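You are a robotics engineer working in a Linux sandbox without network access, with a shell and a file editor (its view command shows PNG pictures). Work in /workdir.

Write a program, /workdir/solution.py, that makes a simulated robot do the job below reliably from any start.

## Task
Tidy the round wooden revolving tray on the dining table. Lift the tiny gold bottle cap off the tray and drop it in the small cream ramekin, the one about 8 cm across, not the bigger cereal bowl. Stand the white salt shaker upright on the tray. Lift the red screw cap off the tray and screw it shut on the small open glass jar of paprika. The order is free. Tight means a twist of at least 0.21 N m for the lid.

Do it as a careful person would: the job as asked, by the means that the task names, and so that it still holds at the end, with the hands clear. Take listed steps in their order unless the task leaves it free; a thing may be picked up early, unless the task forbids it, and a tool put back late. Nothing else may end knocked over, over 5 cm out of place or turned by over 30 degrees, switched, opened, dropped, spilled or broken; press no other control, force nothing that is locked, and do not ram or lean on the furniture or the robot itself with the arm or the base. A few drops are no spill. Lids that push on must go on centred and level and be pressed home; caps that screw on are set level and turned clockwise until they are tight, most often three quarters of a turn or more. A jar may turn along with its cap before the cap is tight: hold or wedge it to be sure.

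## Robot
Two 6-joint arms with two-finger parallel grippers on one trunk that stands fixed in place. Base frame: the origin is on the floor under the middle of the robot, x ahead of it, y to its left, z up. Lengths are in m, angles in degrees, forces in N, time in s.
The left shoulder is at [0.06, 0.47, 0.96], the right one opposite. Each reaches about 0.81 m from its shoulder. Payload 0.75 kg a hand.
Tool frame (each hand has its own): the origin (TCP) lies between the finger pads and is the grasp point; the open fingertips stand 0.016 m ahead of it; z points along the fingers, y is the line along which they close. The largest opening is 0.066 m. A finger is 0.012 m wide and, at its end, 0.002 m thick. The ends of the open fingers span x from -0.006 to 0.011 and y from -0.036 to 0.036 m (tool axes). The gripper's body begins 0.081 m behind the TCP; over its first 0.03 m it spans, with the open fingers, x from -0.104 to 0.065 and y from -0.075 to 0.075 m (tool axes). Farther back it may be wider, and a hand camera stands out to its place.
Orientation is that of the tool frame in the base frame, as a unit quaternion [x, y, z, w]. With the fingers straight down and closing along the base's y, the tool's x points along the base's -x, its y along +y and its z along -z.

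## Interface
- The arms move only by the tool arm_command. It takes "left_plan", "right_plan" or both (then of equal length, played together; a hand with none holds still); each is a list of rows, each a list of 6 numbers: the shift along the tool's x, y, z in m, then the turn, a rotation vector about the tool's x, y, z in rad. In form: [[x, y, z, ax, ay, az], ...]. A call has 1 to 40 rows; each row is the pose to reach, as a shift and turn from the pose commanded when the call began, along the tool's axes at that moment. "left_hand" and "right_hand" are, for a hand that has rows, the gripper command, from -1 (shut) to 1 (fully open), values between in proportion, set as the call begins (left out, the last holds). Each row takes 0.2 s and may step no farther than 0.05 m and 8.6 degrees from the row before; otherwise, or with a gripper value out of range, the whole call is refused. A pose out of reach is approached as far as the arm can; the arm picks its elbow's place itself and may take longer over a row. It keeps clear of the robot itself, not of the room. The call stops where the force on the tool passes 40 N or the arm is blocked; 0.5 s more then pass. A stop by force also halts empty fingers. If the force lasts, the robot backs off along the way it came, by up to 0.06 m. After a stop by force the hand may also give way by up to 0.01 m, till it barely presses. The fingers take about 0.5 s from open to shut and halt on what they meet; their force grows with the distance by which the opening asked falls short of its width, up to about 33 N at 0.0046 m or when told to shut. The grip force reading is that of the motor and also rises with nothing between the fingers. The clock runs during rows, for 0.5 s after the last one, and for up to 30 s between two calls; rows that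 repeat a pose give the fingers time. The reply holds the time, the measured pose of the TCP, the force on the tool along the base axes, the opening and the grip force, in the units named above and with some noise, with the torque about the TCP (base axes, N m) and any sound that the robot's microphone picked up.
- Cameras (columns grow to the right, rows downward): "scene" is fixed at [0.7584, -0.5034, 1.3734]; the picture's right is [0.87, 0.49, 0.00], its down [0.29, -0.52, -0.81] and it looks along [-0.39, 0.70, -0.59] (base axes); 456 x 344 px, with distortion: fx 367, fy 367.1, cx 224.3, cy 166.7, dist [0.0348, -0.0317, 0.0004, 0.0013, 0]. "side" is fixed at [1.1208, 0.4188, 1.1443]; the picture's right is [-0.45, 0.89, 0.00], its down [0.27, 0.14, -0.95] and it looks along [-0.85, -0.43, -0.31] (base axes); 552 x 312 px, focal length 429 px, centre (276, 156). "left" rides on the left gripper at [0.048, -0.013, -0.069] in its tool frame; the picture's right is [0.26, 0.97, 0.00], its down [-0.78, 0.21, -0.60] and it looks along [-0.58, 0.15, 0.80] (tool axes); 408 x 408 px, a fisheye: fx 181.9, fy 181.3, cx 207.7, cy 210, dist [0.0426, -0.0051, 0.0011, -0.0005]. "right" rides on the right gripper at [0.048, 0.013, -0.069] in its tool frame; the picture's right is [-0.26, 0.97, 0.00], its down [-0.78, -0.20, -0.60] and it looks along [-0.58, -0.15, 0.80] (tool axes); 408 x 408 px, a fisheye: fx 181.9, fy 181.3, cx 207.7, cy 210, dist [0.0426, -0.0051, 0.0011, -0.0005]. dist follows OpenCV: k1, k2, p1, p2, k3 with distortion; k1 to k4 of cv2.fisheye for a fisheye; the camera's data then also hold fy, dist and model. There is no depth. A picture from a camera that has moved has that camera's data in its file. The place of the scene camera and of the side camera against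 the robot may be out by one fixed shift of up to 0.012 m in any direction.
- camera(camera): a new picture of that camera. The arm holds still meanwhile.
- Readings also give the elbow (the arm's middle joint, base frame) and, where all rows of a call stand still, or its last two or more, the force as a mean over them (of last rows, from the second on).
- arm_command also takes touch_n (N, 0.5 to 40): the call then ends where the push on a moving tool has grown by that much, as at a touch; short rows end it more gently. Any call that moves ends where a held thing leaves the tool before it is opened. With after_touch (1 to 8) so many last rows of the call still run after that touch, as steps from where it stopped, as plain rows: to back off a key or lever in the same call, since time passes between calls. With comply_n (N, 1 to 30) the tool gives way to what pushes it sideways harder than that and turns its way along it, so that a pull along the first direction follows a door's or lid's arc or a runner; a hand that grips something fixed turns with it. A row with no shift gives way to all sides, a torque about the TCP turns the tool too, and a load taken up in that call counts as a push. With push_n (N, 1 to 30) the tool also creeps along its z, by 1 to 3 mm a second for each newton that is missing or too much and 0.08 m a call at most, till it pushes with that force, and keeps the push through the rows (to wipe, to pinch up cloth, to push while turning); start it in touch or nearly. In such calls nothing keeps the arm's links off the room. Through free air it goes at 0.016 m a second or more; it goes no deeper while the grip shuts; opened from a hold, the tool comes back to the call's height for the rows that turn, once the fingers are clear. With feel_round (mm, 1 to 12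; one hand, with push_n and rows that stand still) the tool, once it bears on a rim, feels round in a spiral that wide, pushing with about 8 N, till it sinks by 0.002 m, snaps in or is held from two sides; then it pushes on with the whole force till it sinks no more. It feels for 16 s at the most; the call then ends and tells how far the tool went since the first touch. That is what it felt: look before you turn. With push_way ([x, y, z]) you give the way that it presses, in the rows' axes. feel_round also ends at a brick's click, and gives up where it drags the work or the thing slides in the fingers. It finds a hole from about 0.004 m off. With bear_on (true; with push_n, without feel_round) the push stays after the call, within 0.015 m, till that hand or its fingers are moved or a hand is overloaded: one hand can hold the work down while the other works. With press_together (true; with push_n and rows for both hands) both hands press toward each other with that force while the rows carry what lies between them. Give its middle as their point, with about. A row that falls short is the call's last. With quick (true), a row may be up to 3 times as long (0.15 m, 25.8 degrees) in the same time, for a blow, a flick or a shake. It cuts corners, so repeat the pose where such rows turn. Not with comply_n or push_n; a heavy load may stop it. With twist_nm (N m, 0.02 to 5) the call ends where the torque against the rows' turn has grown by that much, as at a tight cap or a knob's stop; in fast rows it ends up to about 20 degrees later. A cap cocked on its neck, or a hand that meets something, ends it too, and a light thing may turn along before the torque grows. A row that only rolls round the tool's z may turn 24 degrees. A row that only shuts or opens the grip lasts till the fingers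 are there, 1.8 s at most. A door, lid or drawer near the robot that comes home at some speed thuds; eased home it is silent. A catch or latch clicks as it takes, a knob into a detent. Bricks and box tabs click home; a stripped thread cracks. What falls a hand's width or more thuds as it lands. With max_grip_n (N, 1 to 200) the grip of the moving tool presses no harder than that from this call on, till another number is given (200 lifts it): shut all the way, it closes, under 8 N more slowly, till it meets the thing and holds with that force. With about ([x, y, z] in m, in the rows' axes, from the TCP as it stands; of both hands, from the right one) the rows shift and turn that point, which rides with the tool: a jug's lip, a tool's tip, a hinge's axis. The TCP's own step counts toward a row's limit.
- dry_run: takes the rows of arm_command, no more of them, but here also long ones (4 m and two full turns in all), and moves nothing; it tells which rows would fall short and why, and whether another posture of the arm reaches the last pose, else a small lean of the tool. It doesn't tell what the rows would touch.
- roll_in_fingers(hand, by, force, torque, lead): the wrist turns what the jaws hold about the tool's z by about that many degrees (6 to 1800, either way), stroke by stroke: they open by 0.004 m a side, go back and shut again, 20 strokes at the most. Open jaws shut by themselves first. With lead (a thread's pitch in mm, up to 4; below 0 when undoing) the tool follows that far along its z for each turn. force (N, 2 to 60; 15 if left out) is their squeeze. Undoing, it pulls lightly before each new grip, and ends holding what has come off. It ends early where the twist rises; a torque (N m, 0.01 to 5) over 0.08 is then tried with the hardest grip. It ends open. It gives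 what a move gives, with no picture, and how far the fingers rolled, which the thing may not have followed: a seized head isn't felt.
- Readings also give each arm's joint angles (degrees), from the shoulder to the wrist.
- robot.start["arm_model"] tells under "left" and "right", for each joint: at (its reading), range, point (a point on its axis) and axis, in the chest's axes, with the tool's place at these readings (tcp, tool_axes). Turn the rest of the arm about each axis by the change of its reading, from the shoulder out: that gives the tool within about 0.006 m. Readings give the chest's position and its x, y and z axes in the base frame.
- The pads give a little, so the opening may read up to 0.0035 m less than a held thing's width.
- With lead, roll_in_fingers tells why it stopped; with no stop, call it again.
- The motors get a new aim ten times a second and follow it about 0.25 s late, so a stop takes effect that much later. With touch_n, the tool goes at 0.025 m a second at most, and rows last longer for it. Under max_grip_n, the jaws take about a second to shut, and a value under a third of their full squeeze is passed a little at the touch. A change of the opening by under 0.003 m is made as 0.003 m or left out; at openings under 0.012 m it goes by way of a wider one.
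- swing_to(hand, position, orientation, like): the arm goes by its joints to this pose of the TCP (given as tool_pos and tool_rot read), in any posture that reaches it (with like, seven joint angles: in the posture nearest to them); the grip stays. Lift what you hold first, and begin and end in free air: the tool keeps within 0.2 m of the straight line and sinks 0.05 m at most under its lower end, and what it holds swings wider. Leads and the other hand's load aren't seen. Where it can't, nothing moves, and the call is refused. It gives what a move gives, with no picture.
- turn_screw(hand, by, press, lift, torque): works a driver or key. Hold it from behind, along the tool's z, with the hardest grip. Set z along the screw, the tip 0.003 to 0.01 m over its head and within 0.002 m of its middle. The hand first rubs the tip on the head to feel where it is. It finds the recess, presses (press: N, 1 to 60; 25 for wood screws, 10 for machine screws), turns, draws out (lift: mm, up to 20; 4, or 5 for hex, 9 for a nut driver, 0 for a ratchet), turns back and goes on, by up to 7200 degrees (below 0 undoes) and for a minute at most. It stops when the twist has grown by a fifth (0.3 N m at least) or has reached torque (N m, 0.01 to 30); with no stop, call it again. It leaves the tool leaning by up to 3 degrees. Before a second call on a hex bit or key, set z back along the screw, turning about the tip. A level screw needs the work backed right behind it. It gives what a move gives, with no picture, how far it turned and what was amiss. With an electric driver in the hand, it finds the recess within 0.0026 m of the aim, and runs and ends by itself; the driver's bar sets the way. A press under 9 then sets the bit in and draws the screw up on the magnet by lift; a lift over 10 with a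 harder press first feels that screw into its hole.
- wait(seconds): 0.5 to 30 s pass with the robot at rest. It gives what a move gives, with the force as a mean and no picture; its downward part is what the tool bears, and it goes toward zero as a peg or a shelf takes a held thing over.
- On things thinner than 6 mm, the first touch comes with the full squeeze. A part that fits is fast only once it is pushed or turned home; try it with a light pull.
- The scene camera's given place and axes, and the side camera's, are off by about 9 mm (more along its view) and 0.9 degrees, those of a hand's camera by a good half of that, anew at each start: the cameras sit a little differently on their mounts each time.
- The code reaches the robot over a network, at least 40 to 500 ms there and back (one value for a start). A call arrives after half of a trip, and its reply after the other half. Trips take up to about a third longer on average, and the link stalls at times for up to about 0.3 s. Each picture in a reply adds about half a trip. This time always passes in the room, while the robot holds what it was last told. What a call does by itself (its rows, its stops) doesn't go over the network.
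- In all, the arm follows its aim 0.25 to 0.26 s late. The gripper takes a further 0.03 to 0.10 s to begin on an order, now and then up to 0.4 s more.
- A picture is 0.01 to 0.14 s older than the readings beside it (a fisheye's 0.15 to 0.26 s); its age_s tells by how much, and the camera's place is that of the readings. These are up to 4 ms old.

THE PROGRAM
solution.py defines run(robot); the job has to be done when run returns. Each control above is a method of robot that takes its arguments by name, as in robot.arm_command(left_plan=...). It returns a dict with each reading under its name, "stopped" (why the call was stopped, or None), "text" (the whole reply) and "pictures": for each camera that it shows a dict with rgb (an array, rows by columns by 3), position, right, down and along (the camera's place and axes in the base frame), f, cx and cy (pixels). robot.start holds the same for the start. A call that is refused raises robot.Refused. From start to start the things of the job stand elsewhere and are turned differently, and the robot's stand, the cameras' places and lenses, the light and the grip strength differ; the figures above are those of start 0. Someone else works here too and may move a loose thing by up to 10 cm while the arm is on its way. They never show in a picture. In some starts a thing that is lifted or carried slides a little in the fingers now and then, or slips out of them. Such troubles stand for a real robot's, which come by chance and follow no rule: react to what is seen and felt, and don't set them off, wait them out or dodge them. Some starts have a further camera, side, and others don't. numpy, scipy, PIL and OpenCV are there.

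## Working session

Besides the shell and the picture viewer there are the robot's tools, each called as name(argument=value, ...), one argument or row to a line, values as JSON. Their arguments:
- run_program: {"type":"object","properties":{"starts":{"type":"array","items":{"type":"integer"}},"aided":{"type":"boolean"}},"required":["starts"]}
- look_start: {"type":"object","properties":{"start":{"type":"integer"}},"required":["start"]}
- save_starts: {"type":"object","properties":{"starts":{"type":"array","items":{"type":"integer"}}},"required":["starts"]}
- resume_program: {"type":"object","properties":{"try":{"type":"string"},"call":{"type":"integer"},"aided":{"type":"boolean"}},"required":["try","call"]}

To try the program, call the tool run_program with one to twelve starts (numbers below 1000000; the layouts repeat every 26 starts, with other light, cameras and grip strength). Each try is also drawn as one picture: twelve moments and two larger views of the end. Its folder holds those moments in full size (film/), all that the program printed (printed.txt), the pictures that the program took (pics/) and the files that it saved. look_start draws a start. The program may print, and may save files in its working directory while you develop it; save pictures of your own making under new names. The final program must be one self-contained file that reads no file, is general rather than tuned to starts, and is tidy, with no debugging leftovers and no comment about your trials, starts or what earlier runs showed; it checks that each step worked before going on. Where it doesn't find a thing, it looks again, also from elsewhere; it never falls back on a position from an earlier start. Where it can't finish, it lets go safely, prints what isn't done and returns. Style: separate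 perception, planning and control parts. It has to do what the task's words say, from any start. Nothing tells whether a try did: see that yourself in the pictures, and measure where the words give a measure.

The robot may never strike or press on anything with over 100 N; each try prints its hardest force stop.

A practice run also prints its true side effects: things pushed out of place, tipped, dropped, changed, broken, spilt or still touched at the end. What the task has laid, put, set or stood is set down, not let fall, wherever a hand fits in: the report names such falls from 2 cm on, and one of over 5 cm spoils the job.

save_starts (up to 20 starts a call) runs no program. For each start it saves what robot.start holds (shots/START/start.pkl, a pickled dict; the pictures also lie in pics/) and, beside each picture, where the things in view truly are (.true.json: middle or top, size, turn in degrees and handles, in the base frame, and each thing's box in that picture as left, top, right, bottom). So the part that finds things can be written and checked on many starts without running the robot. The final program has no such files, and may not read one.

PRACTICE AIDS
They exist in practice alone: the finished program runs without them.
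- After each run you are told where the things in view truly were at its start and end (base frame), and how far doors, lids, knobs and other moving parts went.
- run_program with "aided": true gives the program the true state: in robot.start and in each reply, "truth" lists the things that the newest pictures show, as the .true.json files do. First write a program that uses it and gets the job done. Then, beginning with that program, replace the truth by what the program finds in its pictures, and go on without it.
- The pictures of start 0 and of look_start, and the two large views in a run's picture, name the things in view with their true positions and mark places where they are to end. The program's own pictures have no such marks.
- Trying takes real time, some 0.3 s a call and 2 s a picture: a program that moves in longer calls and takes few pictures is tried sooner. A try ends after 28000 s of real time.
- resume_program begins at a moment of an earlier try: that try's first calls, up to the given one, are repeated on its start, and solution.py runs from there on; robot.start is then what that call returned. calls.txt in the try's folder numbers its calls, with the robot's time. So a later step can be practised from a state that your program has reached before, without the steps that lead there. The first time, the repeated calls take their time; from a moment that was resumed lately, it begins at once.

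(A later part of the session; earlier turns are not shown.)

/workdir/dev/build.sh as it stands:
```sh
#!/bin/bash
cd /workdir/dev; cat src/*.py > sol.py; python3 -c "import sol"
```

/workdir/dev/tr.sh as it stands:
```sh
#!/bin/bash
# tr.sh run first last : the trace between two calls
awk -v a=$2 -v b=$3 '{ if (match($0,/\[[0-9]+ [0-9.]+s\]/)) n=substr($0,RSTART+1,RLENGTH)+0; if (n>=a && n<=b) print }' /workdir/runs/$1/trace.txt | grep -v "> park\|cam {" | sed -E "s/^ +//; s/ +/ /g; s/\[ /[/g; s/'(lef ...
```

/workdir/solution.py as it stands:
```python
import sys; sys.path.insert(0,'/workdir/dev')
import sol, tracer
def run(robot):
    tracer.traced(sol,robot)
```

```bash
cd /workdir; python3 dev/verdict.py 055; python3 /tmp/lands.py 2>/dev/null | tail -12; grep -c "TROUBLE" runs/055_*/trace.txt; dev/tr.sh 055_start11 270 331 120 | grep -v "stays\|choose" | head -70
```

```text
/055_start11 lid dz45 off0 turn 249 twist 0.50 | jar moved 15 | cap off3 z759 | shaker off4 z818
055_start242 lid dz45 off0 turn 339 twist 0.43 | jar moved 4 | cap off3 z759 | shaker off45 z818
055_start254 lid dz45 off0 turn 162 twist 0.47 | jar moved 2 | cap off6 z759 | shaker off38 z818
055_start255 lid dz45 off0 turn 227 twist 0.43 | jar moved 1 | cap off1 z759 | shaker off8 z818
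055_start256 lid dz45 off0 turn 154 twist 0.44 | jar moved 3 | cap off5 z759 | shaker off40 z818
055_start257 lid dz45 off0 turn 344 twist 0.44 | jar moved 1 | cap off1 z759 | shaker off50 z818
055_start258 lid dz45 off0 turn 338 twist 0.47 | jar moved 3 | cap off5 z759 | shaker off42 z818
055_start259 lid dz45 off0 turn 339 twist 0.46 | jar moved 4 | cap off2 z759 | shaker off46 z818
055_start260 lid dz45 off0 turn 334 twist 0.41 | jar moved 1 | cap off2 z759 | shaker off30 z818
055_start261 lid dz45 off0 turn 346 twist 0.42 | jar moved 4 | cap off3 z759 | shaker off5 z818
055_start262 lid dz45 off0 turn 120 twist 0.51 | jar moved 7 | cap off2 z759 | shaker off46 z818
055_start263 lid dz45 off0 turn 300 twist 0.41 | jar moved 1 | cap off4 z759 | shaker off4 z818
('032_start118', 323, 4.5, 0, 0, 3, 7) [9.2 7.5 4.2 3.7 1.2 1.  1.1 4.5]
('034_start160', 236, 1.2, 2, 0, 2, 6) [ 6.3  8.1  2.3 -0.4 -0.3 -0.1  1.2]
('034_start170', 235, 3.8, 0, 0, 3, 6) [8.6 5.  3.4 1.2 0.5 0.5 3.8]
('034_start172', 242, 23.4, 19, 0, 3, 3) [23.3 23.3 23.2 23.4]
('040_start200', 235, 4.1, 0, 0, 4, 6) [ 9.   6.9  2.4  0.4 -0.3 -0.2  4.1]
('041_start205', 253, 2.2, 0, 0, 2, 5) [7.6 6.5 0.6 0.5 0.4 2.2]
('045_start228', 315, 5.1, 1, 0, 4, 6) [10.2  6.7  7.   2.6  1.5  1.5  5.1]
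('048_start1010', 276, 2.7, 1, 0, 5, 6) [ 8.8  6.7  3.7 -1.5 -1.8 -1.6  2.7]
('051_start239', 80, 10.9, 95, 95, 13, 4) [12.8 10.2 10.9  9.5 10.9]
('052_start239', 86, 2.7, 95, 95, 4, 10) [15.5 12.6 10.  10.2  6.1  3.8  1.8 -0.8 -0.9 -1.   2.7]
('053_start242', 229, 20.6, 3, 0, 1, 3) [20.3 20.3 20.3 20.6]
('054_start254', 269, 9.0, 52, 95, 21, 3) [10.   9.9  9.1  9. ]
runs/055_start11/trace.txt:2
runs/055_start242/trace.txt:0
runs/055_start254/trace.txt:0
runs/055_start255/trace.txt:0
runs/055_start256/trace.txt:0
runs/055_start257/trace.txt:0
runs/055_start258/trace.txt:0
runs/055_start259/trace.txt:0
runs/055_start260/trace.txt:0
runs/055_start261/trace.txt:1
runs/055_start262/trace.txt:0
runs/055_start263/trace.txt:0
[271 445.8s] arm3 r p[579.5 -83.8 98.2] t27 y-0 l-0 F[-21 -17 2] T0.03 g65.9 
[273 447.7s] arm4 r p[584. -80.2 79.7] t27 y-0 l0 F[-21 -16 3] T-0.01 g65.9 
[275 449.4s] arm3 r p[587. -77.8 66.6] t27 y-0 l0 F[-20 -16 3] T-0.01 g65.9 
[276 450.8s] arm3 r p[588.9 -77.1 60. ] t27 y-0 l0 F[-22 -16 4] T-0.00 g65.9 
[277 452.7s] arm2 {h: -1.0} r p[589.5 -76.8 60.1] t27 y0 l0 F[-19 -14 4] T0.07 g30.0 
= pick -> Choice(27 right t27 y-0)
> set_down(right [510. -30. 0.])
> bring(right P[509.4 -30.6 60.1])
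[278 454.4s] arm5 r p[588.5 -75.8 98.7] t27 y1 l1 F[-3 -2 -10] T0.06 g30.0 
[279 457.0s] arm7 r p[510.4 -31. 101.6] t27 y0 l-0 F[-3 -3 -1] T0.03 g0.0 STOP stopped in row 6 (right hand): the held t
TROUBLE in bring(right P[509.4 -30.6 60.1]): a move was stopped (stopped in row 6 (right hand): the held thing left the 
> let_go(True)
[280 457.9s] arm1 r p[510.1 -31.2 101.8] t27 y0 l-0 F[-2 -3 -10] T0.07 g0.0 
[281 459.9s] arm2 {h: 1.0} r p[510.5 -29.8 107. ] t27 y0 l0 F[8 9 -4] T0.07 g65.9 
[282 461.8s] arm6 r p[499.1 -40.1 181.1] t29 y0 l0 F[16 18 -2] T0.06 g65.9 
[283 465.8s] arm16 r p[316.2 -465.3 334.2] t3 y1 l1 F[13 1 5] T0.06 g65.9 
[284 467.2s] arm3 r p[310.3 -471.4 323.3] t-1 y0 l1 F[-2 -1 1] T0.05 g65.9 
> stand_shaker()
> look_round(tray)
[285 470.8s] arm14 l p[519.6 189. 196.5] t-1 y0 l-0 F[-22 15 -6] T-0.08 g65.5 
= best_place(tray) -> ([521. 190. 0.] 0.443) err [0. 4.]
= look_round -> True
> fetch(salt shaker 72)
> search(salt shaker)
> look_round(salt shaker)
[287 472.8s] arm3 l p[519.1 187.3 196.6] t-1 y0 l-1 F[-23 16 -7] T-0.00 g65.5 
[288 476.2s] arm13 l p[326.1 464. 326.5] t-0 y-0 l0 F[12 -1 5] T-0.05 g65.5 
[289 477.5s] arm3 l p[309.6 470. 328.9] t0 y0 l-0 F[12 -1 6] T-0.01 g65.5 
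[290 481.5s] arm16 r p[512.4 -30.8 204.2] t24 y0 l0 F[-23 -23 -7] T0.02 g65.9 
= best_place(salt shaker) -> ([572.4 -54. 0. ] 0.666) err [6.4 6. ]
= best_side_place(salt shaker [510.4 -31. 0. ] 0.160) -> ([441.4 -31. 0. ] 0.520)
= look_round -> True
> pick(salt shaker)
> approach(salt shaker)
[292 488.0s] arm16 r p[318.6 -465.4 338.2] t2 y1 l1 F[12 1 4] T0.02 g65.9 
[293 489.3s] arm3 r p[310.3 -471.4 333.1] t0 y0 l1 F[11 1 6] T0.10 g65.9 
[294 493.8s] arm18 l p[549.1 -33. 167.6] t41 y15 l0 F[-19 26 -3] T0.01 g65.5 
= best_place(salt shaker) -> ([569.4 -60. 0. ] 0.668) err [3.4 -0. ]
= best_side_place(salt shaker [572.4 -54. 0. ] 0.125) -> ([569.4 -56. 0. ] 0.524)
[296 496.2s] arm3 l p[546.3 -36.3 163. ] t41 y15 l0 F[12 -16 -1] T-0.04 g65.5 
= best_place(salt shaker) -> ([568.4 -59. 0. ] 0.667) err [2.4 1. ]
= best_side_place(salt shaker [569.4 -60. 0. ] 0.125) -> ([567.4 -55. 0. ] 0.531)
= approach -> Choice(82 left t60 y15)
> straddle_tall(left salt shaker P[566.9 -58.1 59. ] 0.066)
[298 498.8s] arm5 l p[532.1 -40.7 105.5] t60 y16 l-0 F[4 -6 0] T0.06 g65.5 
[300 500.8s] arm4 l p[541.9 -48.4 93.9] t60 y16 l-0 F[-11 13 8] T-0.04 g65.5 
[302 502.8s] arm4 l p[554.6 -54.8 74.1] t60 y15 l-0 F[-8 12 10] T0.02 g65.5 
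[304 504.7s] arm3 l p[561.2 -55.2 64.6] t60 y15 l-0 F[-8 11 10] T0.07 g65.5 
[305 506.1s] arm3 l p[565.6 -57.7 58.7] t60 y15 l-0 F[-10 14 9] T-0.08 g65.5 
[306 507.6s] arm2 {h: -1.0} l p[566.3 -57.7 58.9] t60 y15 l-0 F[-9 11 9] T-0.05 g28.9 
= pick -> Choice(82 left t60 y15)
= fetch -> Choice(82 left t60 y15)
> set_down(left [521. 190. 27.])
> bring(left P[519.3 190.5 85.9])
[307 509.5s] arm5 l p[565.5 -57.3 92.1] t59 y15 l0 F[8 -13 -10] T0.07 g28.9 
[308 511.3s] arm5 l p[564. -21. 140.6] t60 y15 l-0 F[12 -16 -11] T0.03 g28.9 
[309 514.6s] arm13 l p[517.1 189.6 131.2] t60 y15 l-0 F[11 -10 -8] T0.06 g28.9 
[310 516.0s] arm3 l p[516.4 191.5 114.8] t60 y15 l-0 F[-8 9 5] T-0.02 g28.9 
> land(left P[519.3 190.5 85.9])
[311 517.2s] arm2 l p[518.1 189.8 111.7] t60 y15 l-0 F[-10 7 5] T0.05 g28.9 
[312 518.3s] arm2 l p[519.1 189. 108.2] t60 y15 l-0 F[-9 7 4] T-0.01 g28.9 
[313 519.5s] arm2 l p[519.3 188.6 105.6] t60 y15 l-0 F[-9 8 5] T0.05 g28.9 
[314 520.6s] arm2 l p[519.6 188.8 102.2] t60 y15 l-0 F[-9 6 5] T0.05 g28.9 
[315 521.8s] arm2 l p[519.6 188.8 99.9] t60 y15 l-0 F[-8 6 6] T0.06 g28.9 
[316 523.0s] arm2 l p[520. 188.5 97.5] t60 y15 l-0 F[-10 7 6] T0.04 g28.9 
[317 524.1s] arm2 l p[520.2 188.5 95. ] t60 y15 l-0 F[-8 6 6] T0.04 g28.9 
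[318 525.2s] arm2 l p[520.5 188.6 92.6] t60 y15 l-0 F[-5 5 5] T0.03 g28.9 
[319 526.4s] arm2 l p[520.6 188.5 90.1] t60 y15 l-0 F[-7 6 6] T0.02 g28.9 
[320 527.6s] arm2 l p[520.8 188.9 87.7] t60 y15 l-0 F[-6 5 6] T0.05 g28.9 
[321 528.7s] arm2 l p[521.3 188.6 86.9] t60 y15 l-0 F[-9 6 9] T0.05 g28.9 
```

```bash
cd /workdir/dev; cp -r src src_055; cat /tmp/unused.py; python3 /tmp/unused.py; python3 -m pyflakes sol.py 2>&1 | head; sed -n 40,75p src/c_cam.py; cat src/d_find.py
```

```text
import ast,re,collections
s=open('/workdir/dev/sol.py').read(); t=ast.parse(s)
names=set()
for n in ast.walk(t):
    if isinstance(n,(ast.FunctionDef,ast.ClassDef)): names.add(n.name)
    if isinstance(n,ast.Name) and isinstance(n.ctx,ast.Store): names.add(n.id)
    if isinstance(n,ast.Attribute) and isinstance(n.ctx,ast.Store): names.add(n.attr)
    if isinstance(n,ast.arg): names.add(n.arg)
for k in sorted(names):
    if len(re.findall(r'\b'+k+r'\b',s))<2: print('unused',k)
for n in ast.walk(t):
    if isinstance(n,ast.FunctionDef):
        used={x.id for x in ast.walk(n) if isinstance(x,ast.Name) and isinstance(x.ctx,ast.Load)}
        for a in n.args.args:
            if a.arg not in used and a.arg not in('self','cls'): print('arg',n.name,a.arg)
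        for x in ast.walk(n):
            if isinstance(x,ast.Name) and isinstance(x.ctx,ast.Store) and x.id not in used and x.id!='_': print('var',n.name,x.id)
unused run
python3.13: No module named pyflakes
        return flat * self.focal + self.centre

    def bearings(self, pixels):
        """Unit rays through the pixels of a hand camera, along the camera's own axes."""
        flat = (np.asarray(pixels, float) - self.centre) / self.focal
        angle = bent = np.linalg.norm(flat, axis=-1, keepdims=True) + 1e-12
        for _ in range(8):
            angle = bent / self._bend(angle)
        return np.concatenate([flat * np.sin(angle) / bent, np.cos(angle)], -1)

    def hide_hand(self, tool, gap, loaded):
        """Blanks out a hand camera's dark border, its own hand and, if loaded, a small thing between the fingers."""
        rays = self.bearings(np.moveaxis(np.indices(self.clear.shape)[::-1], 0, -1))
        self.clear[(rays[..., 2] < 0.47) | (rays @ self.pose[:3, :3].T @ tool[:3, 2] < 0.25)] = 0
        share = np.linspace(0, 1, 30)[:, None, None]
        finger = (1 - share) * self.FINGER_TIP + share * self.FINGER_ROOT + (0, gap / 2, 0)
        pieces = [piece * (1, mirror, 1) for piece in np.hstack([finger[:-1], finger[1:]]) for mirror in (1, -1)]
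        if loaded:
            pieces.append(np.vstack([circle(height * UP, gap / 2 + 0.003) for height in (gap - 0.042, 0.018)]))
        for piece in pieces:
            corners = np.round(self.project(carry(tool, piece))).astype(np.int32)
            cv2.fillConvexPoly(self.clear, cv2.convexHull(corners), 0)

    def balance(self, gains):
        """Scales the colours; one that was too bright for the camera stays the brightest."""
        scaled = self.rgb * gains
        self.rgb = np.where(self.rgb > 250, scaled.max(-1, keepdims=True), scaled).clip(0, 255).astype(np.uint8)

    def sample(self, points):
        """The colours seen at a grid of points, and whether each is in clear view."""
        columns, rows = np.moveaxis(self.project(points).astype(np.float32), -1, 0)
        return (cv2.remap(self.rgb, columns, rows, cv2.INTER_LINEAR),
                cv2.remap(self.clear, columns, rows, cv2.INTER_NEAREST).astype(np.float32))


class Calibration:
# ======================================================================================
# Perception: finding the things
# ======================================================================================

REDNESS = np.array([1.0, -2.0, 1.0])


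def hue_and_chroma(rgb):
    """Hue from 0 (red) to 1 (yellow), and chroma from 0 (grey) to 1, for warm colours."""
    red, green, blue = np.moveaxis(rgb.astype(np.float32), -1, 0)
    return (green - blue) / np.maximum(red - blue, 1), (red - blue) / np.maximum(red, 1)


def red(rgb):
    hue, chroma = hue_and_chroma(rgb)
    return ramp(hue, 0.36, 0.26) * ramp(chroma, 0.08, 0.18)


def crimson(rgb):
    """A strict red, which dark wood is not."""
    return ramp(rgb @ REDNESS / np.maximum(rgb[..., 0], 1), 0.25, 0.5)


def glossy_red(rgb):
    return np.maximum(red(rgb), 0.75 * ramp(rgb.min(-1), 190.0, 220.0))


def pale(rgb):
    return ramp(np.abs(hue_and_chroma(rgb)[1]), 0.48, 0.35) * ramp(rgb.max(-1), 80.0, 130.0)


def glossy_gold(rgb):
    hue, chroma = hue_and_chroma(rgb)
    warm = np.maximum(ramp(hue, 0.25, 0.55), ramp(chroma, 0.2, 0.1)) * ramp(chroma, -0.2, -0.08)
    return warm * ramp(rgb.max(-1), 50.0, 80.0)


def wooden(rgb):
    hue, chroma = hue_and_chroma(rgb)
    return ramp(np.abs(hue - 0.5), 0.25, 0.15) * ramp(chroma, 0.25, 0.4)


class Shape(NamedTuple):
    """A round thing, and how it is known from above: by a circular edge and by a coloured patch."""

    name: str           # the same for all forms of one thing
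    radius: float
    height: float
    edge: tuple         # height and radius
    patch: tuple        # height and radius
    tint: Callable
    convincing: float   # the least score that counts as seeing it in a single picture


TRAY = Shape("tray", 0.165, 0.040, (0.027, 0.155), (0.027, 0.14), wooden, 0.25)
CAP = Shape("bottle cap", 0.0145, 0.006, (0.005, 0.0138), (0.006, 0.010), glossy_gold, 0.45)
EDGEWISE_CAP = CAP._replace(height=0.028, convincing=0.47)
LID = Shape("red cap", 0.0195, 0.018, (0.017, 0.019), (0.018, 0.015), glossy_red, 0.45)
RAMEKIN = Shape("ramekin", 0.042, 0.041, (0.040, 0.041), (0.038, 0.034), pale, 0.42)
SHAKER = Shape("salt shaker", 0.021, 0.082, (0.069, 0.0155), (0.072, 0.011), pale, 0.5)
FALLEN_SHAKER = SHAKER._replace(radius=0.058, height=0.042, convincing=0.65)    # placed by its waist
JAR = Shape("jar", 0.0215, 0.1005, (0.099, 0.0165), (0.050, 0.012), red, 0.24)
CAPPED_JAR = Shape("jar", 0.0215, 0.106, (0.105, 0.019), (0.106, 0.016), glossy_red, 0.45)
TRAY_FLOOR = 0.027
SHAKER_PROFILE = ((0.0, 0.008, 0.058, 0.069, 0.077), (0.018, 0.021, 0.0145, 0.016, 0.012))    # heights, radii
WAIST, FALLEN_WAIST, FALLEN_DIP = 0.058, 0.017, 5 * DEG    # its waist's height, upright and fallen; its head's dip


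def from_afar(shape):
    """How a thing is known from a distance: the glass jar by the top of its paprika."""
    return JAR._replace(edge=(0.058, 0.018), patch=(0.058, 0.012), convincing=0.45) if shape is JAR else shape


def edge_directions(rgb):
    """The edges of a picture as complex numbers: the angle is twice the normal's, the size up to 1."""
    lab = cv2.GaussianBlur(cv2.cvtColor(rgb, cv2.COLOR_RGB2Lab) * np.float32([0.6, 1.5, 1.5]), (0, 0), 0.9)
    slope = (cv2.Sobel(lab, -1, 0, 1) + 1j * cv2.Sobel(lab, -1, 1, 0)) / 8
    return (slope ** 2).sum(-1) / ((np.abs(slope) ** 2).sum(-1) + 3.0 ** 2)


def level_grid(middle, half, step):
    """Points in the level plane through middle, up to half away along x and along y."""
    xs, ys = (c + step * np.arange(-round(h / step), round(h / step) + 1) for c, h in zip(middle, half))
    return np.stack(np.meshgrid(xs, ys, middle[2], indexing="ij"), -1)[:, :, 0]


def score_places(shape, views, middle, half, step):
    """A grid of places for the thing's foot, and how well its edge and patch show at each, up to 1."""
    count = int(shape.edge[1] / step) + 4
    offsets = step * (np.arange(-count, count + 1)[:, None] + 1j * np.arange(-count, count + 1))
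    ring = np.exp(-0.5 * ((np.abs(offsets) - shape.edge[1]) / (0.5 * step + 0.0002)) ** 2)
    ring, radial = ring / ring.sum(), np.exp(2j * np.angle(offsets))
    disc = (np.abs(offsets) <= shape.patch[1]) / (np.abs(offsets) <= shape.patch[1]).sum()
    grid = level_grid(middle, np.add(half, count * step), step)
    fit, tint, weights = np.zeros((3,) + grid.shape[:2])
    for view in views:
        rgb, clear = view.sample(grid + shape.edge[0] * UP)
        clear = cv2.erode(clear, np.ones((3, 3)))
        edges, edge_seen = edge_directions(rgb) * clear, cv2.filter2D(clear, -1, ring)
        rgb, clear = view.sample(grid + shape.patch[0] * UP)
        patch_seen = cv2.filter2D(clear, -1, disc)
        sight = view.eye - grid - shape.edge[0] * UP
        distance = np.linalg.norm(sight, axis=-1)
        steepness = ramp(sight[..., 2] / distance, np.minimum(2 * distance, 0.45), 0.8)
        weight = ramp(edge_seen, 0.4, 0.9) * ramp(patch_seen, 0.2, 0.7) * steepness / distance ** 2
        fit += weight / np.maximum(edge_seen, 0.4) * (cv2.filter2D(edges.real, -1, ring * radial.real)
                                                      + cv2.filter2D(edges.imag, -1, ring * radial.imag))
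        tint += weight / np.maximum(patch_seen, 0.2) * cv2.filter2D(shape.tint(rgb) * clear, -1, disc)
        weights += weight
    inner = (slice(count, -count),) * 2
    return grid[inner], (np.maximum(fit, 0) * tint ** 2 / (weights + 1.0) ** 3)[inner]


def shows(shape, view, place):
    """Whether the thing's colour shows where its patch should be, from any side."""
    rgb, clear = view.sample(np.array([circle(place + shape.patch[0] * UP, 0.6 * shape.patch[1])]))
    return (shape.tint(rgb) * clear).sum() >= 0.3 * clear.sum()


def shaker_outline(axis, sight):
    """Points on the salt shaker's outline along a line of sight, from its waist; the outward direction at each."""
    heights, fan = np.arange(0.006, 0.073, 0.006), np.arange(-50, 51, 25) * DEG
    aside = unit(np.cross(axis, sight))
    headward, footward = unit(np.cross(sight, aside)), np.cross(axis, aside) * np.sign(axis @ sight)
    spine, flank = np.outer(heights - WAIST, axis), np.outer(np.interp(heights, *SHAKER_PROFILE), aside)
    head, foot = (np.outer(np.sin(fan), aside) + np.outer(np.cos(fan), way) for way in (headward, footward))
    return (np.vstack([spine + flank, spine - flank, 0.008 * axis + 0.016 * head, 0.018 * foot - WAIST * axis]),
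            np.vstack([unit(flank), -unit(flank), head, [-headward] * len(foot)]))


def shaker_fit(view, waists, axis, margin=0.0012):
    """For each place of the salt shaker's waist: how sharply its outline shows, and how pale it is inside."""
    outline, outward = shaker_outline(axis, waists.mean(0) - view.eye)
    (core, _), (inner, seen), (outer, clear) = (view.sample(waists[:, None] + outline + out * outward)
                                                for out in (-0.007, -margin, margin))
    step, counts = np.linalg.norm(outer.astype(float) - inner, axis=-1), seen * clear
    weights = counts / np.maximum(counts.sum(1, keepdims=True), 0.7 * len(outline))
    return (weights * step / (step + 30)).sum(1), (weights * pale(core)).sum(1)


def fallen_axis(towards):
    return np.cos(FALLEN_DIP) * spokes(towards) - np.sin(FALLEN_DIP) * UP


def fallen_shaker_scores(view, places, towards, margin):
    sharp, inside = shaker_fit(view, places + FALLEN_WAIST * UP, fallen_axis(towards), margin)
    return sharp * np.sqrt(inside)


def edgewise_cap_scores(view, places, towards, margin):
    """For each place of the bottle cap on edge: how well it shows as a deep gold blob that ends on both sides."""
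    def contrast(first, second):
        step = np.linalg.norm(first.astype(float) - second, axis=-1)
        return step / (step + 15)

    axis, middles = spokes(towards), places[:, None] + CAP.edge[1] * UP
    rim = spokes(np.arange(0, 360, 15) * DEG)[:, :2] @ (np.cross(axis, UP), UP)
    outward = unit(np.cross(np.cross(axis, rim), middles - view.eye))
    outward *= np.sign((outward * rim).sum(-1, keepdims=True))
    outline = middles + CAP.edge[1] * rim + CAP.height / 2 * np.sign(outward @ axis)[..., None] * axis
    (inner, seen), (outer, clear) = (view.sample(outline + way * margin * outward) for way in (-1, 1))
    hue, chroma = hue_and_chroma(inner)
    gold = ramp(hue, 0.25, 0.35) * ramp(chroma - np.maximum(hue_and_chroma(outer)[1], 0.48), 0.0, 0.1)
    ends = contrast(*(view.sample(middles + reach * rim[::12])[0] for reach in (0.011, 0.018)))
    return (seen * clear * contrast(inner, outer)).mean(1) * np.sqrt(gold.mean(1) * ends.min(1))


# The things that may lie on their sides: how they are scored; the step and the margin of a first, rough search.
ON_SIDE = {FALLEN_SHAKER: (fallen_shaker_scores, 0.004, 0.005), EDGEWISE_CAP: (edgewise_cap_scores, 0.003, 0.0025)}


def best_on_side(form, view, places):
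    """The score, the place and the axis' direction of the likeliest thing on its side near places."""
    score, step, rough_margin = ON_SIDE[form]

    def best(places, towards, margin):
        scores = score(view, places, towards, margin)
        return scores.max(), places[scores.argmax()], towards

    rough = [best(places, towards, rough_margin) for towards in np.arange(0, 360, 15) * DEG]
    return max((best(level_grid(place, (2 * step,) * 2, 0.001).reshape(-1, 3), towards + change, 0.0012)
                for _, place, towards in sorted(rough, key=lambda fit: -fit[0])[:6]
                for change in np.arange(-9, 10, 3) * DEG), key=lambda fit: fit[0])


def pinpoint(shape, view, place):
    """The exact place of a flat cylinder, from its top edge and the near part of its foot."""
    around = spokes(np.arange(0, 360, 10) * DEG)
    near = around[around @ spokes(heading(place, view.eye)) > 0.3]
    outward = np.vstack([around, near])
    outline = shape.edge[1] * outward + np.outer(np.arange(len(outward)) < len(around), shape.height * UP)
    places = level_grid(place, (0.004, 0.004), 0.0004).reshape(-1, 3)
    inner, outer = (view.sample(places[:, None] + outline + way * outward)[0] for way in (-0.0007, 0.0007))
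    return places[np.sqrt(np.linalg.norm(outer.astype(float) - inner, axis=-1)).sum(1).argmax()]


def red_edge(view, points, outward, reach):
    """How far along outward from each point a red thing ends, and how sharply."""
    along = np.arange(-reach, reach, 0.0001)
    rgb = view.sample(points[:, None] + along[:, None] * outward[:, None])[0]
    fall = -np.gradient(cv2.GaussianBlur(rgb @ REDNESS, (0, 0), 3, sigmaY=0.1), axis=1)
    return along[fall.argmax(1)], np.maximum(fall.max(1), 1e-6)


def robust_fit(slopes, values, weights, prior=0.0):
    """Least squares that pays little heed to values which are off by over a few tenths of a millimetre."""
    solution = np.zeros(slopes.shape[1])
    for scale in (0.004, 0.002, 0.001, 0.0005, 0.0003):
        weighted = slopes.T * weights / (1 + ((values - slopes @ solution) / scale) ** 2)
        solution = np.linalg.solve(weighted @ slopes + np.diag(prior + np.full(len(solution), 1e-6)), weighted @ values)
    return solution, np.mean(np.abs(values - slopes @ solution) < 0.0005)


def jar_axis(view, place):
    """The jar's place, from the disc of paprika that shows through its mouth from straight above."""
    outward, middle, radius = spokes(np.arange(0, 360, 5) * DEG), place + 0.07 * UP, 0.0142
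    for reach in (0.005, 0.002):
        offsets, sharpness = red_edge(view, middle + radius * outward, outward, reach)
        change, agreement = robust_fit(np.c_[outward[:, :2], np.ones(len(outward))], offsets, sharpness)
        middle, radius = middle + (*change[:2], 0), radius + change[2]
    return middle - 0.07 * UP if agreement > 0.6 else None


def lid_from_above(view, lid):
    """The pose of the held red cap's foot, from its near lower edge and its far upper edge; lid is the expected one."""
    fan = spokes(heading((0, 0), carry(inverse(lid), view.eye)) + np.arange(-54, 55, 3) * DEG)
    points = np.vstack([LID.radius * fan, 0.017 * UP - 0.0188 * fan])
    for reach in (0.007, 0.0025, 0.0012):
        normals = unit(np.cross(np.cross(UP, points), points - carry(inverse(lid), view.eye)))
        normals *= np.sign((normals * (points - LID.height / 2 * UP)).sum(1, keepdims=True))
        offsets, sharpness = red_edge(view, carry(lid, points), normals @ lid[:3, :3].T, reach)
        shift, agreement = robust_fit(normals, offsets, sharpness / sharpness.mean(), prior=np.array([0, 0, 0.15]))
        lid = lid @ make_pose(shift)
    return lid if agreement > 0.6 else None


def lid_from_beside(view, foot):
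    """How far from the expected foot the red cap on the jar shows from the side, if it shows."""
    near, heights = heading(foot, view.eye), np.arange(0.0013, 0.017, 0.0019)
    fan, aside = LID.radius * spokes(near + np.arange(-63, 64, 9) * DEG), spokes(near + np.pi / 2)
    inside = np.vstack([fan + height * UP for height in heights])
    around = np.vstack([fan + height * UP for height in (-0.0027, -0.0007, 0.0185, 0.0205)]
                       + [np.outer(heights, UP) + reach * aside for reach in (-0.022, -0.02, 0.02, 0.022)])
    shift = np.zeros(3)
    for step, count in ((0.0025, 12), (0.0005, 7)):
        shifts = shift + step * np.array(list(itertools.product(range(-count, count + 1), repeat=3)))
        within, without = (crimson(view.sample(foot + shifts[:, None] + points)[0]) for points in (inside, around))
        scores = within.mean(1) - without.mean(1) - 60 * (shifts ** 2).sum(1)
        shift = shifts[scores.argmax()]
    return shift if scores.max() > 0.35 else None


def within_long_edges(top, tray):
    """A map of the table top without what a long straight edge parts from the tray's map, such as a chair's seat."""
    cells = np.moveaxis(np.indices(top.shape), 0, -1)
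    border = cells[top > cv2.erode(top, np.ones((3, 3)), iterations=2)]
    normals, kept = spokes(np.arange(0, 360, 0.5) * DEG)[:, :2], top.copy()
    depths, lengths = np.array([Counter(np.round(border @ normal)).most_common(1)[0] for normal in normals]).T
    for k in np.flatnonzero((lengths > 75) & (lengths == maximum_filter1d(lengths, 41, mode="wrap"))):
        beyond = cells @ normals[k] > depths[k] + 2
        if tray[beyond].sum() < 0.2 * tray.sum() and top[beyond].sum() < 0.3 * top.sum():
            kept[beyond] = 0
    return kept


def table_margin(views, grid, tray):
    """How many cells within the table top each point of a level grid lies; the top has the tray's colour."""
    chromas = []
    for view in views:
        rgb, clear = view.sample(grid)
        counts = (clear > 0) & (unit(view.eye - grid)[..., 2] > 0.6) & (rgb.max(-1) > 70)
        chromas.append(np.ma.masked_array(hue_and_chroma(rgb)[1], ~counts))
    chroma, on_tray = np.ma.median(np.ma.array(chromas), axis=0).filled(0), apart(grid, tray) < TRAY.radius
    top = (chroma > 0.8 * np.median(chroma[on_tray])).astype(np.uint8)
    top = cv2.morphologyEx(top, cv2.MORPH_CLOSE, np.ones((5, 5)))
    cv2.drawContours(top, cv2.findContours(top, cv2.RETR_EXTERNAL, cv2.CHAIN_APPROX_SIMPLE)[0], -1, 1, cv2.FILLED)
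    return cv2.distanceTransform(within_long_edges(top, on_tray), cv2.DIST_L2, 5)


def cap_shows_in(view, ramekin):
    """Whether the bottle cap shows in the ramekin: by its gold or, where glare makes it white, by its outline."""
    grid = level_grid(ramekin + RAMEKIN.height * UP, (0.04, 0.04), 0.0007)
    rgb, clear = view.sample(grid)
    chroma = hue_and_chroma(rgb)[1][(apart(grid, ramekin) < 0.033) & (clear > 0)]
    gold = len(chroma) and np.mean(chroma > np.median(chroma) + 0.3) > 0.02
    return bool(gold or score_places(CAP, [view], ramekin + 0.006 * UP, (0.018, 0.018), 0.001)[1].max() > 0.5)
```

```bash
cd /workdir; dev/build.sh; cp dev/sol.py solution.py; grep -n "open(\|pickle\|truth\|import " solution.py; wc -l solution.py; md5sum solution.py
```

```text
6:import contextlib
7:import functools
8:import itertools
9:from collections import Counter
10:from typing import Callable, NamedTuple
12:import cv2
13:import numpy as np
14:from scipy.ndimage import maximum_filter1d
15:from scipy.spatial.transform import Rotation
2283 solution.py
2a46547278a0551269f13bf7b046c2a1  solution.py
```

run_program(
  starts=[264,265,266,267,268,269,270,271,272,273,274,275],
)

```text
start 264: the program ran to its end; ended at 436 s after 267 calls; force stops 0; side effects: none; picture: runs/056_start264/film.png
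truly, at the start (base frame, m): bottle cap middle [0.593, 0.192, 0.78], turned -130.0 degrees; ramekin middle [0.387, 0.329, 0.77], turned -159.0 degrees; salt shaker middle [0.626, -0.173, 0.791], turned -161.0 degrees; middle of the revolving tray top [0.551, 0.086, 0.777], turned 45.0 degrees; spice jar middle [0.322, 0.145, 0.8], turned -2.0 degrees; lid middle [0.466, 0.1, 0.786], turned 45.0 degrees; revolving tray top middle [0.551, 0.086, 0.772], turned to -0.0 degrees (shut 0.0, open 360.0); blue dish cloth middle [0.656, 0.403, 0.751], its own corners [[0.878, 0.412, 0.751], [0.655, 0.617, 0.752], [0.445, 0.396, 0.751], [0.669, 0.192, 0.751]], 100% lying open
truly, at the end (base frame, m): bottle cap middle [0.384, 0.331, 0.759], turned -77.0 degrees; ramekin middle [0.387, 0.329, 0.77], turned -159.0 degrees; salt shaker middle [0.526, 0.051, 0.818], turned -133.0 degrees; middle of the revolving tray top [0.551, 0.086, 0.777], turned 45.0 degrees; spice jar middle [0.322, 0.143, 0.8], turned -1.0 degrees; lid middle [0.322, 0.143, 0.845], turned 137.0 degrees
truly, parts that move: revolving tray top turns from 0 (shut) to 360 (open) degrees: -0 at the start, -0 to 0.4 on the way, 0.4 at the end

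start 265: the program ran to its end; ended at 387 s after 251 calls; force stops 0; side effects: none; picture: runs/056_start265/film.png
truly, at the start (base frame, m): bottle cap middle [0.546, -0.021, 0.78], turned 22.0 degrees; ramekin middle [0.437, 0.229, 0.77], turned -39.0 degrees; salt shaker middle [0.626, -0.15, 0.791], turned 20.0 degrees; middle of the revolving tray top [0.586, 0.05, 0.777], turned 45.0 degrees; spice jar middle [0.339, 0.206, 0.8], turned -131.0 degrees; lid middle [0.501, 0.064, 0.786], turned 45.0 degrees; revolving tray top middle [0.586, 0.05, 0.772], turned to -0.0 degrees (shut 0.0, open 360.0); blue dish cloth middle [0.621, 0.438, 0.751], its own corners [[0.843, 0.448, 0.751], [0.62, 0.652, 0.752], [0.41, 0.432, 0.751], [0.633, 0.227, 0.751]], 100% lying open
truly, at the end (base frame, m): bottle cap middle [0.436, 0.229, 0.759], turned 38.0 degrees; ramekin middle [0.437, 0.229, 0.77], turned -39.0 degrees; salt shaker middle [0.57, 0.028, 0.818], turned -6.0 degrees; middle of the revolving tray top [0.586, 0.05, 0.777], turned 49.0 degrees; spice jar middle [0.337, 0.206, 0.8], turned -132.0 degrees; lid middle [0.337, 0.206, 0.845], turned 132.0 degrees
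truly, parts that move: revolving tray top turns from 0 (shut) to 360 (open) degrees: -0 at the start, -0 to 3.8 on the way, 3.8 at the end

start 266: the program ran to its end; ended at 451 s after 307 calls; force stops 0; side effects: none; picture: runs/056_start266/film.png
truly, at the start (base frame, m): bottle cap middle [0.405, -0.269, 0.78], turned 30.0 degrees; ramekin middle [0.434, 0.075, 0.77], turned -170.0 degrees; salt shaker middle [0.436, -0.476, 0.791], turned -126.0 degrees; middle of the revolving tray top [0.45, -0.238, 0.777], turned 0.0 degrees; spice jar middle [0.501, -0.018, 0.8], turned 68.0 degrees; lid middle [0.4, -0.168, 0.786], turned 0.0 degrees; revolving tray top middle [0.45, -0.238, 0.772], turned to -0.0 degrees (shut 0.0, open 360.0); sugar tin lid middle [0.7, -0.528, 0.831], turned 0.0 degrees; mug middle [0.413, -0.696, 0.796], turned -160.0 degrees
truly, at the end (base frame, m): bottle cap middle [0.438, 0.079, 0.759], turned 58.0 degrees; ramekin middle [0.434, 0.075, 0.77], turned -170.0 degrees; salt shaker middle [0.457, -0.241, 0.818], turned -85.0 degrees; middle of the revolving tray top [0.45, -0.238, 0.777], turned -1.0 degrees; spice jar middle [0.505, -0.016, 0.8], turned 59.0 degrees; mug middle [0.413, -0.696, 0.796], turned -160.0 degrees; revolving tray top middle [0.45, -0.238, 0.772], turned to -0.9 degrees (shut 0.0, open 360.0)
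truly, parts that move: revolving tray top turns from 0 (shut) to 360 (open) degrees: -0 at the start, -3.4 to -0 on the way, -0.9 at the end

start 267: the program ran to its end; ended at 433 s after 245 calls; force stops 0; side effects: none; picture: runs/056_start267/film.png
truly, at the start (base frame, m): bottle cap middle [0.573, 0.156, 0.78], turned 22.0 degrees; ramekin middle [0.292, 0.398, 0.77], turned -7.0 degrees; salt shaker middle [0.643, -0.113, 0.791], turned 141.0 degrees; middle of the revolving tray top [0.501, 0.135, 0.777], turned 45.0 degrees; spice jar middle [0.266, 0.197, 0.8], turned -97.0 degrees; lid middle [0.416, 0.149, 0.786], turned 45.0 degrees; revolving tray top middle [0.501, 0.135, 0.772], turned to -0.0 degrees (shut 0.0, open 360.0); blue dish cloth middle [0.621, 0.438, 0.751], its own corners [[0.843, 0.448, 0.751], [0.619, 0.652, 0.752], [0.41, 0.432, 0.751], [0.633, 0.228, 0.751]], 100% lying open
truly, at the end (base frame, m): bottle cap middle [0.293, 0.4, 0.759], turned 38.0 degrees; ramekin middle [0.292, 0.398, 0.77], turned -7.0 degrees; salt shaker middle [0.473, 0.099, 0.818], turned 163.0 degrees; middle of the revolving tray top [0.501, 0.135, 0.777], turned 42.0 degrees; spice jar middle [0.266, 0.192, 0.8], turned -101.0 degrees; lid middle [0.266, 0.192, 0.845], turned 123.0 degrees
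truly, parts that move: revolving tray top turns from 0 (shut) to 360 (open) degrees: -0 at the start, -2.9 to 0.2 on the way, -2.6 at the end

start 268: the program ran to its end; ended at 368 s after 259 calls; force stops 0; side effects: none; picture: runs/056_start268/film.png
truly, at the start (base frame, m): bottle cap middle [0.606, 0.175, 0.78], turned 36.0 degrees; ramekin middle [0.442, 0.327, 0.77], turned -34.0 degrees; salt shaker middle [0.635, -0.134, 0.791], turned -159.0 degrees; middle of the revolving tray top [0.54, 0.097, 0.777], turned 45.0 degrees; spice jar middle [0.256, 0.174, 0.8], turned 153.0 degrees; lid middle [0.455, 0.111, 0.786], turned 45.0 degrees; revolving tray top middle [0.54, 0.097, 0.772], turned to -0.0 degrees (shut 0.0, open 360.0); blue dish cloth middle [0.656, 0.403, 0.751], its own corners [[0.878, 0.412, 0.751], [0.655, 0.617, 0.752], [0.445, 0.396, 0.751], [0.669, 0.192, 0.751]], 100% lying open
truly, at the end (base frame, m): bottle cap middle [0.442, 0.329, 0.759], turned 76.0 degrees; ramekin middle [0.442, 0.327, 0.77], turned -34.0 degrees; salt shaker middle [0.512, 0.06, 0.818], turned -144.0 degrees; middle of the revolving tray top [0.54, 0.097, 0.777], turned 45.0 degrees; spice jar middle [0.255, 0.173, 0.8], turned 153.0 degrees; lid middle [0.255, 0.173, 0.845], turned 125.0 degrees
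truly, parts that move: revolving tray top turns from 0 (shut) to 360 (open) degrees: -0 at the start, -0 to 0.6 on the way, 0.2 at the end

start 269: the program ran to its end; ended at 380 s after 284 calls; force stops 0; side effects: none; picture: runs/056_start269/film.png
truly, at the start (base frame, m): bottle cap middle [0.524, 0.117, 0.78], turned -39.0 degrees; ramekin middle [0.374, 0.377, 0.77], turned 66.0 degrees; salt shaker middle [0.567, -0.119, 0.791], turned -62.0 degrees; middle of the revolving tray top [0.513, 0.123, 0.777], turned 45.0 degrees; spice jar middle [0.338, 0.249, 0.8], turned -143.0 degrees; lid middle [0.429, 0.137, 0.786], turned 45.0 degrees; revolving tray top middle [0.513, 0.123, 0.772], turned to -0.0 degrees (shut 0.0, open 360.0); blue dish cloth middle [0.621, 0.438, 0.751], its own corners [[0.843, 0.448, 0.751], [0.62, 0.652, 0.752], [0.41, 0.432, 0.751], [0.633, 0.227, 0.751]], 100% lying open
truly, at the end (base frame, m): bottle cap middle [0.37, 0.375, 0.759], turned -3.0 degrees; ramekin middle [0.374, 0.377, 0.77], turned 66.0 degrees; salt shaker middle [0.488, 0.091, 0.818], turned -19.0 degrees; middle of the revolving tray top [0.513, 0.123, 0.777], turned 49.0 degrees; spice jar middle [0.341, 0.249, 0.8], turned -144.0 degrees; lid middle [0.341, 0.249, 0.845], turned 142.0 degrees
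truly, parts that move: revolving tray top turns from 0 (shut) to 360 (open) degrees: -0 at the start, -0 to 3.9 on the way, 3.8 at the end

start 270: the program ran to its end; ended at 420 s after 291 calls; force stops 0; side effects: none; picture: runs/056_start270/film.png
truly, at the start (base frame, m): bottle cap middle [0.414, 0.113, 0.78], turned -63.0 degrees; ramekin middle [0.337, 0.393, 0.77], turned 47.0 degrees; salt shaker middle [0.542, -0.068, 0.791], turned -60.0 degrees; middle of the revolving tray top [0.436, 0.201, 0.777], turned 45.0 degrees; spice jar middle [0.285, 0.315, 0.8], turned -52.0 degrees; lid middle [0.351, 0.215, 0.786], turned 45.0 degrees; revolving tray top middle [0.436, 0.201, 0.772], turned to -0.0 degrees (shut 0.0, open 360.0); blue dish cloth middle [0.621, 0.438, 0.751], its own corners [[0.843, 0.448, 0.751], [0.62, 0.652, 0.752], [0.41, 0.432, 0.751], [0.633, 0.227, 0.751]], 100% lying open
truly, at the end (base frame, m): bottle cap middle [0.336, 0.392, 0.759], turned -33.0 degrees; ramekin middle [0.337, 0.393, 0.77], turned 47.0 degrees; salt shaker middle [0.416, 0.165, 0.818], turned 5.0 degrees; middle of the revolving tray top [0.437, 0.199, 0.777], turned 51.0 degrees; spice jar middle [0.285, 0.314, 0.8], turned -51.0 degrees; lid middle [0.285, 0.314, 0.845], turned 156.0 degrees; revolving tray top middle [0.437, 0.199, 0.772], turned to 5.9 degrees (shut 0.0, open 360.0)
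truly, parts that move: revolving tray top turns from 0 (shut) to 360 (open) degrees: -0 at the start, -0 to 10 on the way, 5.9 at the end

start 271: the program ran to its end; ended at 460 s after 336 calls; force stops 0; side effects: none; picture: runs/056_start271/film.png
truly, at the start (base frame, m): bottle cap middle [0.477, 0.108, 0.78], turned 92.0 degrees; ramekin middle [0.414, 0.41, 0.77], turned -116.0 degrees; salt shaker middle [0.585, -0.083, 0.791], turned -105.0 degrees; middle of the revolving tray top [0.521, 0.186, 0.777], turned 45.0 degrees; spice jar middle [0.276, 0.331, 0.8], turned -105.0 degrees; lid middle [0.436, 0.2, 0.786], turned 45.0 degrees; revolving tray top middle [0.521, 0.186, 0.772], turned to -0.0 degrees (shut 0.0, open 360.0)
truly, at the end (base frame, m): bottle cap middle [0.416, 0.409, 0.759], turned 109.0 degrees; ramekin middle [0.414, 0.41, 0.77], turned -116.0 degrees; salt shaker middle [0.526, 0.191, 0.818], turned -98.0 degrees; middle of the revolving tray top [0.521, 0.186, 0.777], turned 46.0 degrees; spice jar middle [0.28, 0.33, 0.8], turned -105.0 degrees; lid middle [0.28, 0.33, 0.845], turned 144.0 degrees
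truly, parts that move: revolving tray top turns from 0 (shut) to 360 (open) degrees: -0 at the start, -0 to 2.1 on the way, 0.8 at the end

start 272: the program ran to its end; ended at 545 s after 349 calls; force stops 0; side effects: none; picture: runs/056_start272/film.png
truly, at the start (base frame, m): bottle cap middle [0.561, 0.039, 0.78], turned -176.0 degrees; ramekin middle [0.297, 0.351, 0.77], turned 48.0 degrees; salt shaker middle [0.561, -0.062, 0.791], turned 6.0 degrees; middle of the revolving tray top [0.51, 0.127, 0.777], turned 45.0 degrees; spice jar middle [0.252, 0.235, 0.8], turned -36.0 degrees; lid middle [0.425, 0.141, 0.786], turned 45.0 degrees; blue dish cloth middle [0.621, 0.438, 0.751], its own corners [[0.843, 0.448, 0.751], [0.619, 0.652, 0.752], [0.41, 0.432, 0.751], [0.633, 0.228, 0.751]], 100% lying open; revolving tray top middle [0.51, 0.127, 0.772], turned to -0.0 degrees (shut 0.0, open 360.0)
truly, at the end (base frame, m): bottle cap middle [0.292, 0.351, 0.759], turned -113.0 degrees; ramekin middle [0.297, 0.351, 0.77], turned 48.0 degrees; salt shaker middle [0.487, 0.091, 0.818], turned -21.0 degrees; middle of the revolving tray top [0.51, 0.127, 0.777], turned 40.0 degrees; spice jar middle [0.253, 0.236, 0.8], turned -37.0 degrees; lid middle [0.253, 0.236, 0.845], turned 136.0 degrees
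truly, parts that move: revolving tray top turns from 0 (shut) to 360 (open) degrees: -0 at the start, -4.7 to 0.9 on the way, -4.7 at the end

start 273: the program ran to its end; ended at 423 s after 254 calls; force stops 0; side effects: none; picture: runs/056_start273/film.png
truly, at the start (base frame, m): bottle cap middle [0.484, -0.126, 0.78], turned 178.0 degrees; ramekin middle [0.537, 0.039, 0.77], turned 119.0 degrees; salt shaker middle [0.422, -0.445, 0.791], turned 103.0 degrees; middle of the revolving tray top [0.45, -0.202, 0.777], turned 0.0 degrees; spice jar middle [0.412, 0.068, 0.8], turned -151.0 degrees; lid middle [0.4, -0.132, 0.786], turned 0.0 degrees; revolving tray top middle [0.45, -0.202, 0.772], turned to -0.0 degrees (shut 0.0, open 360.0)
truly, at the end (base frame, m): bottle cap middle [0.538, 0.037, 0.759], turned -109.0 degrees; ramekin middle [0.537, 0.039, 0.77], turned 119.0 degrees; salt shaker middle [0.458, -0.203, 0.818], turned 133.0 degrees; middle of the revolving tray top [0.45, -0.202, 0.777], turned 0.0 degrees; spice jar middle [0.416, 0.069, 0.8], turned -151.0 degrees; mug middle [0.413, -0.696, 0.796], turned -160.0 degrees; revolving tray top middle [0.45, -0.202, 0.772], turned to -0.4 degrees (shut 0.0, open 360.0)
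truly, parts that move: revolving tray top turns from 0 (shut) to 360 (open) degrees: -0 at the start, -0.6 to 0.2 on the way, -0.4 at the end

start 274: the program ran to its end; ended at 432 s after 239 calls; force stops 0; side effects: none; picture: runs/056_start274/film.png
truly, at the start (base frame, m): bottle cap middle [0.569, 0.09, 0.78], turned 102.0 degrees; ramekin middle [0.354, 0.314, 0.77], turned 88.0 degrees; salt shaker middle [0.629, -0.2, 0.791], turned -28.0 degrees; middle of the revolving tray top [0.593, 0.044, 0.777], turned 45.0 degrees; spice jar middle [0.332, 0.106, 0.8], turned -146.0 degrees; lid middle [0.508, 0.058, 0.786], turned 45.0 degrees; revolving tray top middle [0.593, 0.044, 0.772], turned to -0.0 degrees (shut 0.0, open 360.0); blue dish cloth middle [0.656, 0.403, 0.751], its own corners [[0.878, 0.412, 0.751], [0.655, 0.617, 0.752], [0.445, 0.396, 0.751], [0.669, 0.192, 0.751]], 100% lying open
truly, at the end (base frame, m): bottle cap middle [0.354, 0.312, 0.759], turned 134.0 degrees; ramekin middle [0.354, 0.314, 0.77], turned 88.0 degrees; salt shaker middle [0.561, 0.01, 0.818], turned 10.0 degrees; middle of the revolving tray top [0.593, 0.044, 0.777], turned 46.0 degrees; spice jar middle [0.332, 0.107, 0.8], turned -147.0 degrees; lid middle [0.332, 0.107, 0.845], turned 127.0 degrees
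truly, parts that move: revolving tray top turns from 0 (shut) to 360 (open) degrees: -0 at the start, -0 to 1 on the way, 1 at the end

start 275: the program ran to its end; ended at 427 s after 291 calls; force stops 0; side effects: none; picture: runs/056_start275/film.png
truly, at the start (base frame, m): bottle cap middle [0.508, 0.124, 0.78], turned 132.0 degrees; ramekin middle [0.307, 0.324, 0.77], turned 137.0 degrees; salt shaker middle [0.585, 0.011, 0.791], turned -92.0 degrees; middle of the revolving tray top [0.462, 0.174, 0.777], turned 45.0 degrees; spice jar middle [0.251, 0.231, 0.8], turned -59.0 degrees; lid middle [0.378, 0.188, 0.786], turned 45.0 degrees; revolving tray top middle [0.462, 0.174, 0.772], turned to -0.0 degrees (shut 0.0, open 360.0)
truly, at the end (base frame, m): bottle cap middle [0.307, 0.326, 0.759], turned 145.0 degrees; ramekin middle [0.307, 0.324, 0.77], turned 137.0 degrees; salt shaker middle [0.464, 0.182, 0.818], turned -122.0 degrees; middle of the revolving tray top [0.462, 0.174, 0.777], turned 51.0 degrees; spice jar middle [0.254, 0.229, 0.8], turned -60.0 degrees; lid middle [0.254, 0.229, 0.845], turned 129.0 degrees
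truly, parts that move: revolving tray top turns from 0 (shut) to 360 (open) degrees: -0 at the start, -0 to 6.5 on the way, 6.5 at the end
```

```bash
cd /workdir; md5sum solution.py; wc -c runs/056_*/printed.txt | tail -13; ls runs/056_start266 runs/056_start266/film; head -5 runs/056_start266/calls.txt; grep -c . runs/056_start266/calls.txt; ls runs/056_start266/pics | tail -50 | tr '\n' ' '
```

```text
2a46547278a0551269f13bf7b046c2a1  solution.py
0 runs/056_start264/printed.txt
0 runs/056_start265/printed.txt
0 runs/056_start266/printed.txt
0 runs/056_start267/printed.txt
0 runs/056_start268/printed.txt
0 runs/056_start269/printed.txt
0 runs/056_start270/printed.txt
0 runs/056_start271/printed.txt
0 runs/056_start272/printed.txt
0 runs/056_start273/printed.txt
0 runs/056_start274/printed.txt
0 runs/056_start275/printed.txt
0 total
runs/056_start266:
calls.txt
film
film.png
pics
printed.txt
solution.py

runs/056_start266/film:
00_0s.png
01_27s.png
02_48s.png
03_95s.png
04_120s.png
05_142s.png
06_181s.png
07_212s.png
08_262s.png
09_328s.png
10_386s.png
11_451s.png
1 2.6 s arm_command
2 2.8 s camera
3 3.1 s camera
4 5.9 s arm_command
5 6.1 s camera
307
145_left.json 145_left.png 155_right.json 155_right.png 173_right.json 173_right.png 190_right.json 190_right.png 220_right.json 220_right.png 222_right.json 222_right.png 224_right.json 224_right.png 226_right.json 226_right.png 242_right.json 242_right.png 244_right.json 244_right.png 247_right.json 247_right.png 259_right.json 259_right.png 272_right.json 272_right.png 284_left.json 284_left.png 285_left.json 285_left.png 290_right.json 290_right.png 292_right.json 292_right.png 295_right.json 295_right.png 303_right.json 303_right.png 305_right.json 305_right.png 307_right.json 307_right.png 309_right.json 309_right.png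 312_right.json 312_right.png 314_right.json 314_right.png 342_right.json 342_right.png 
```

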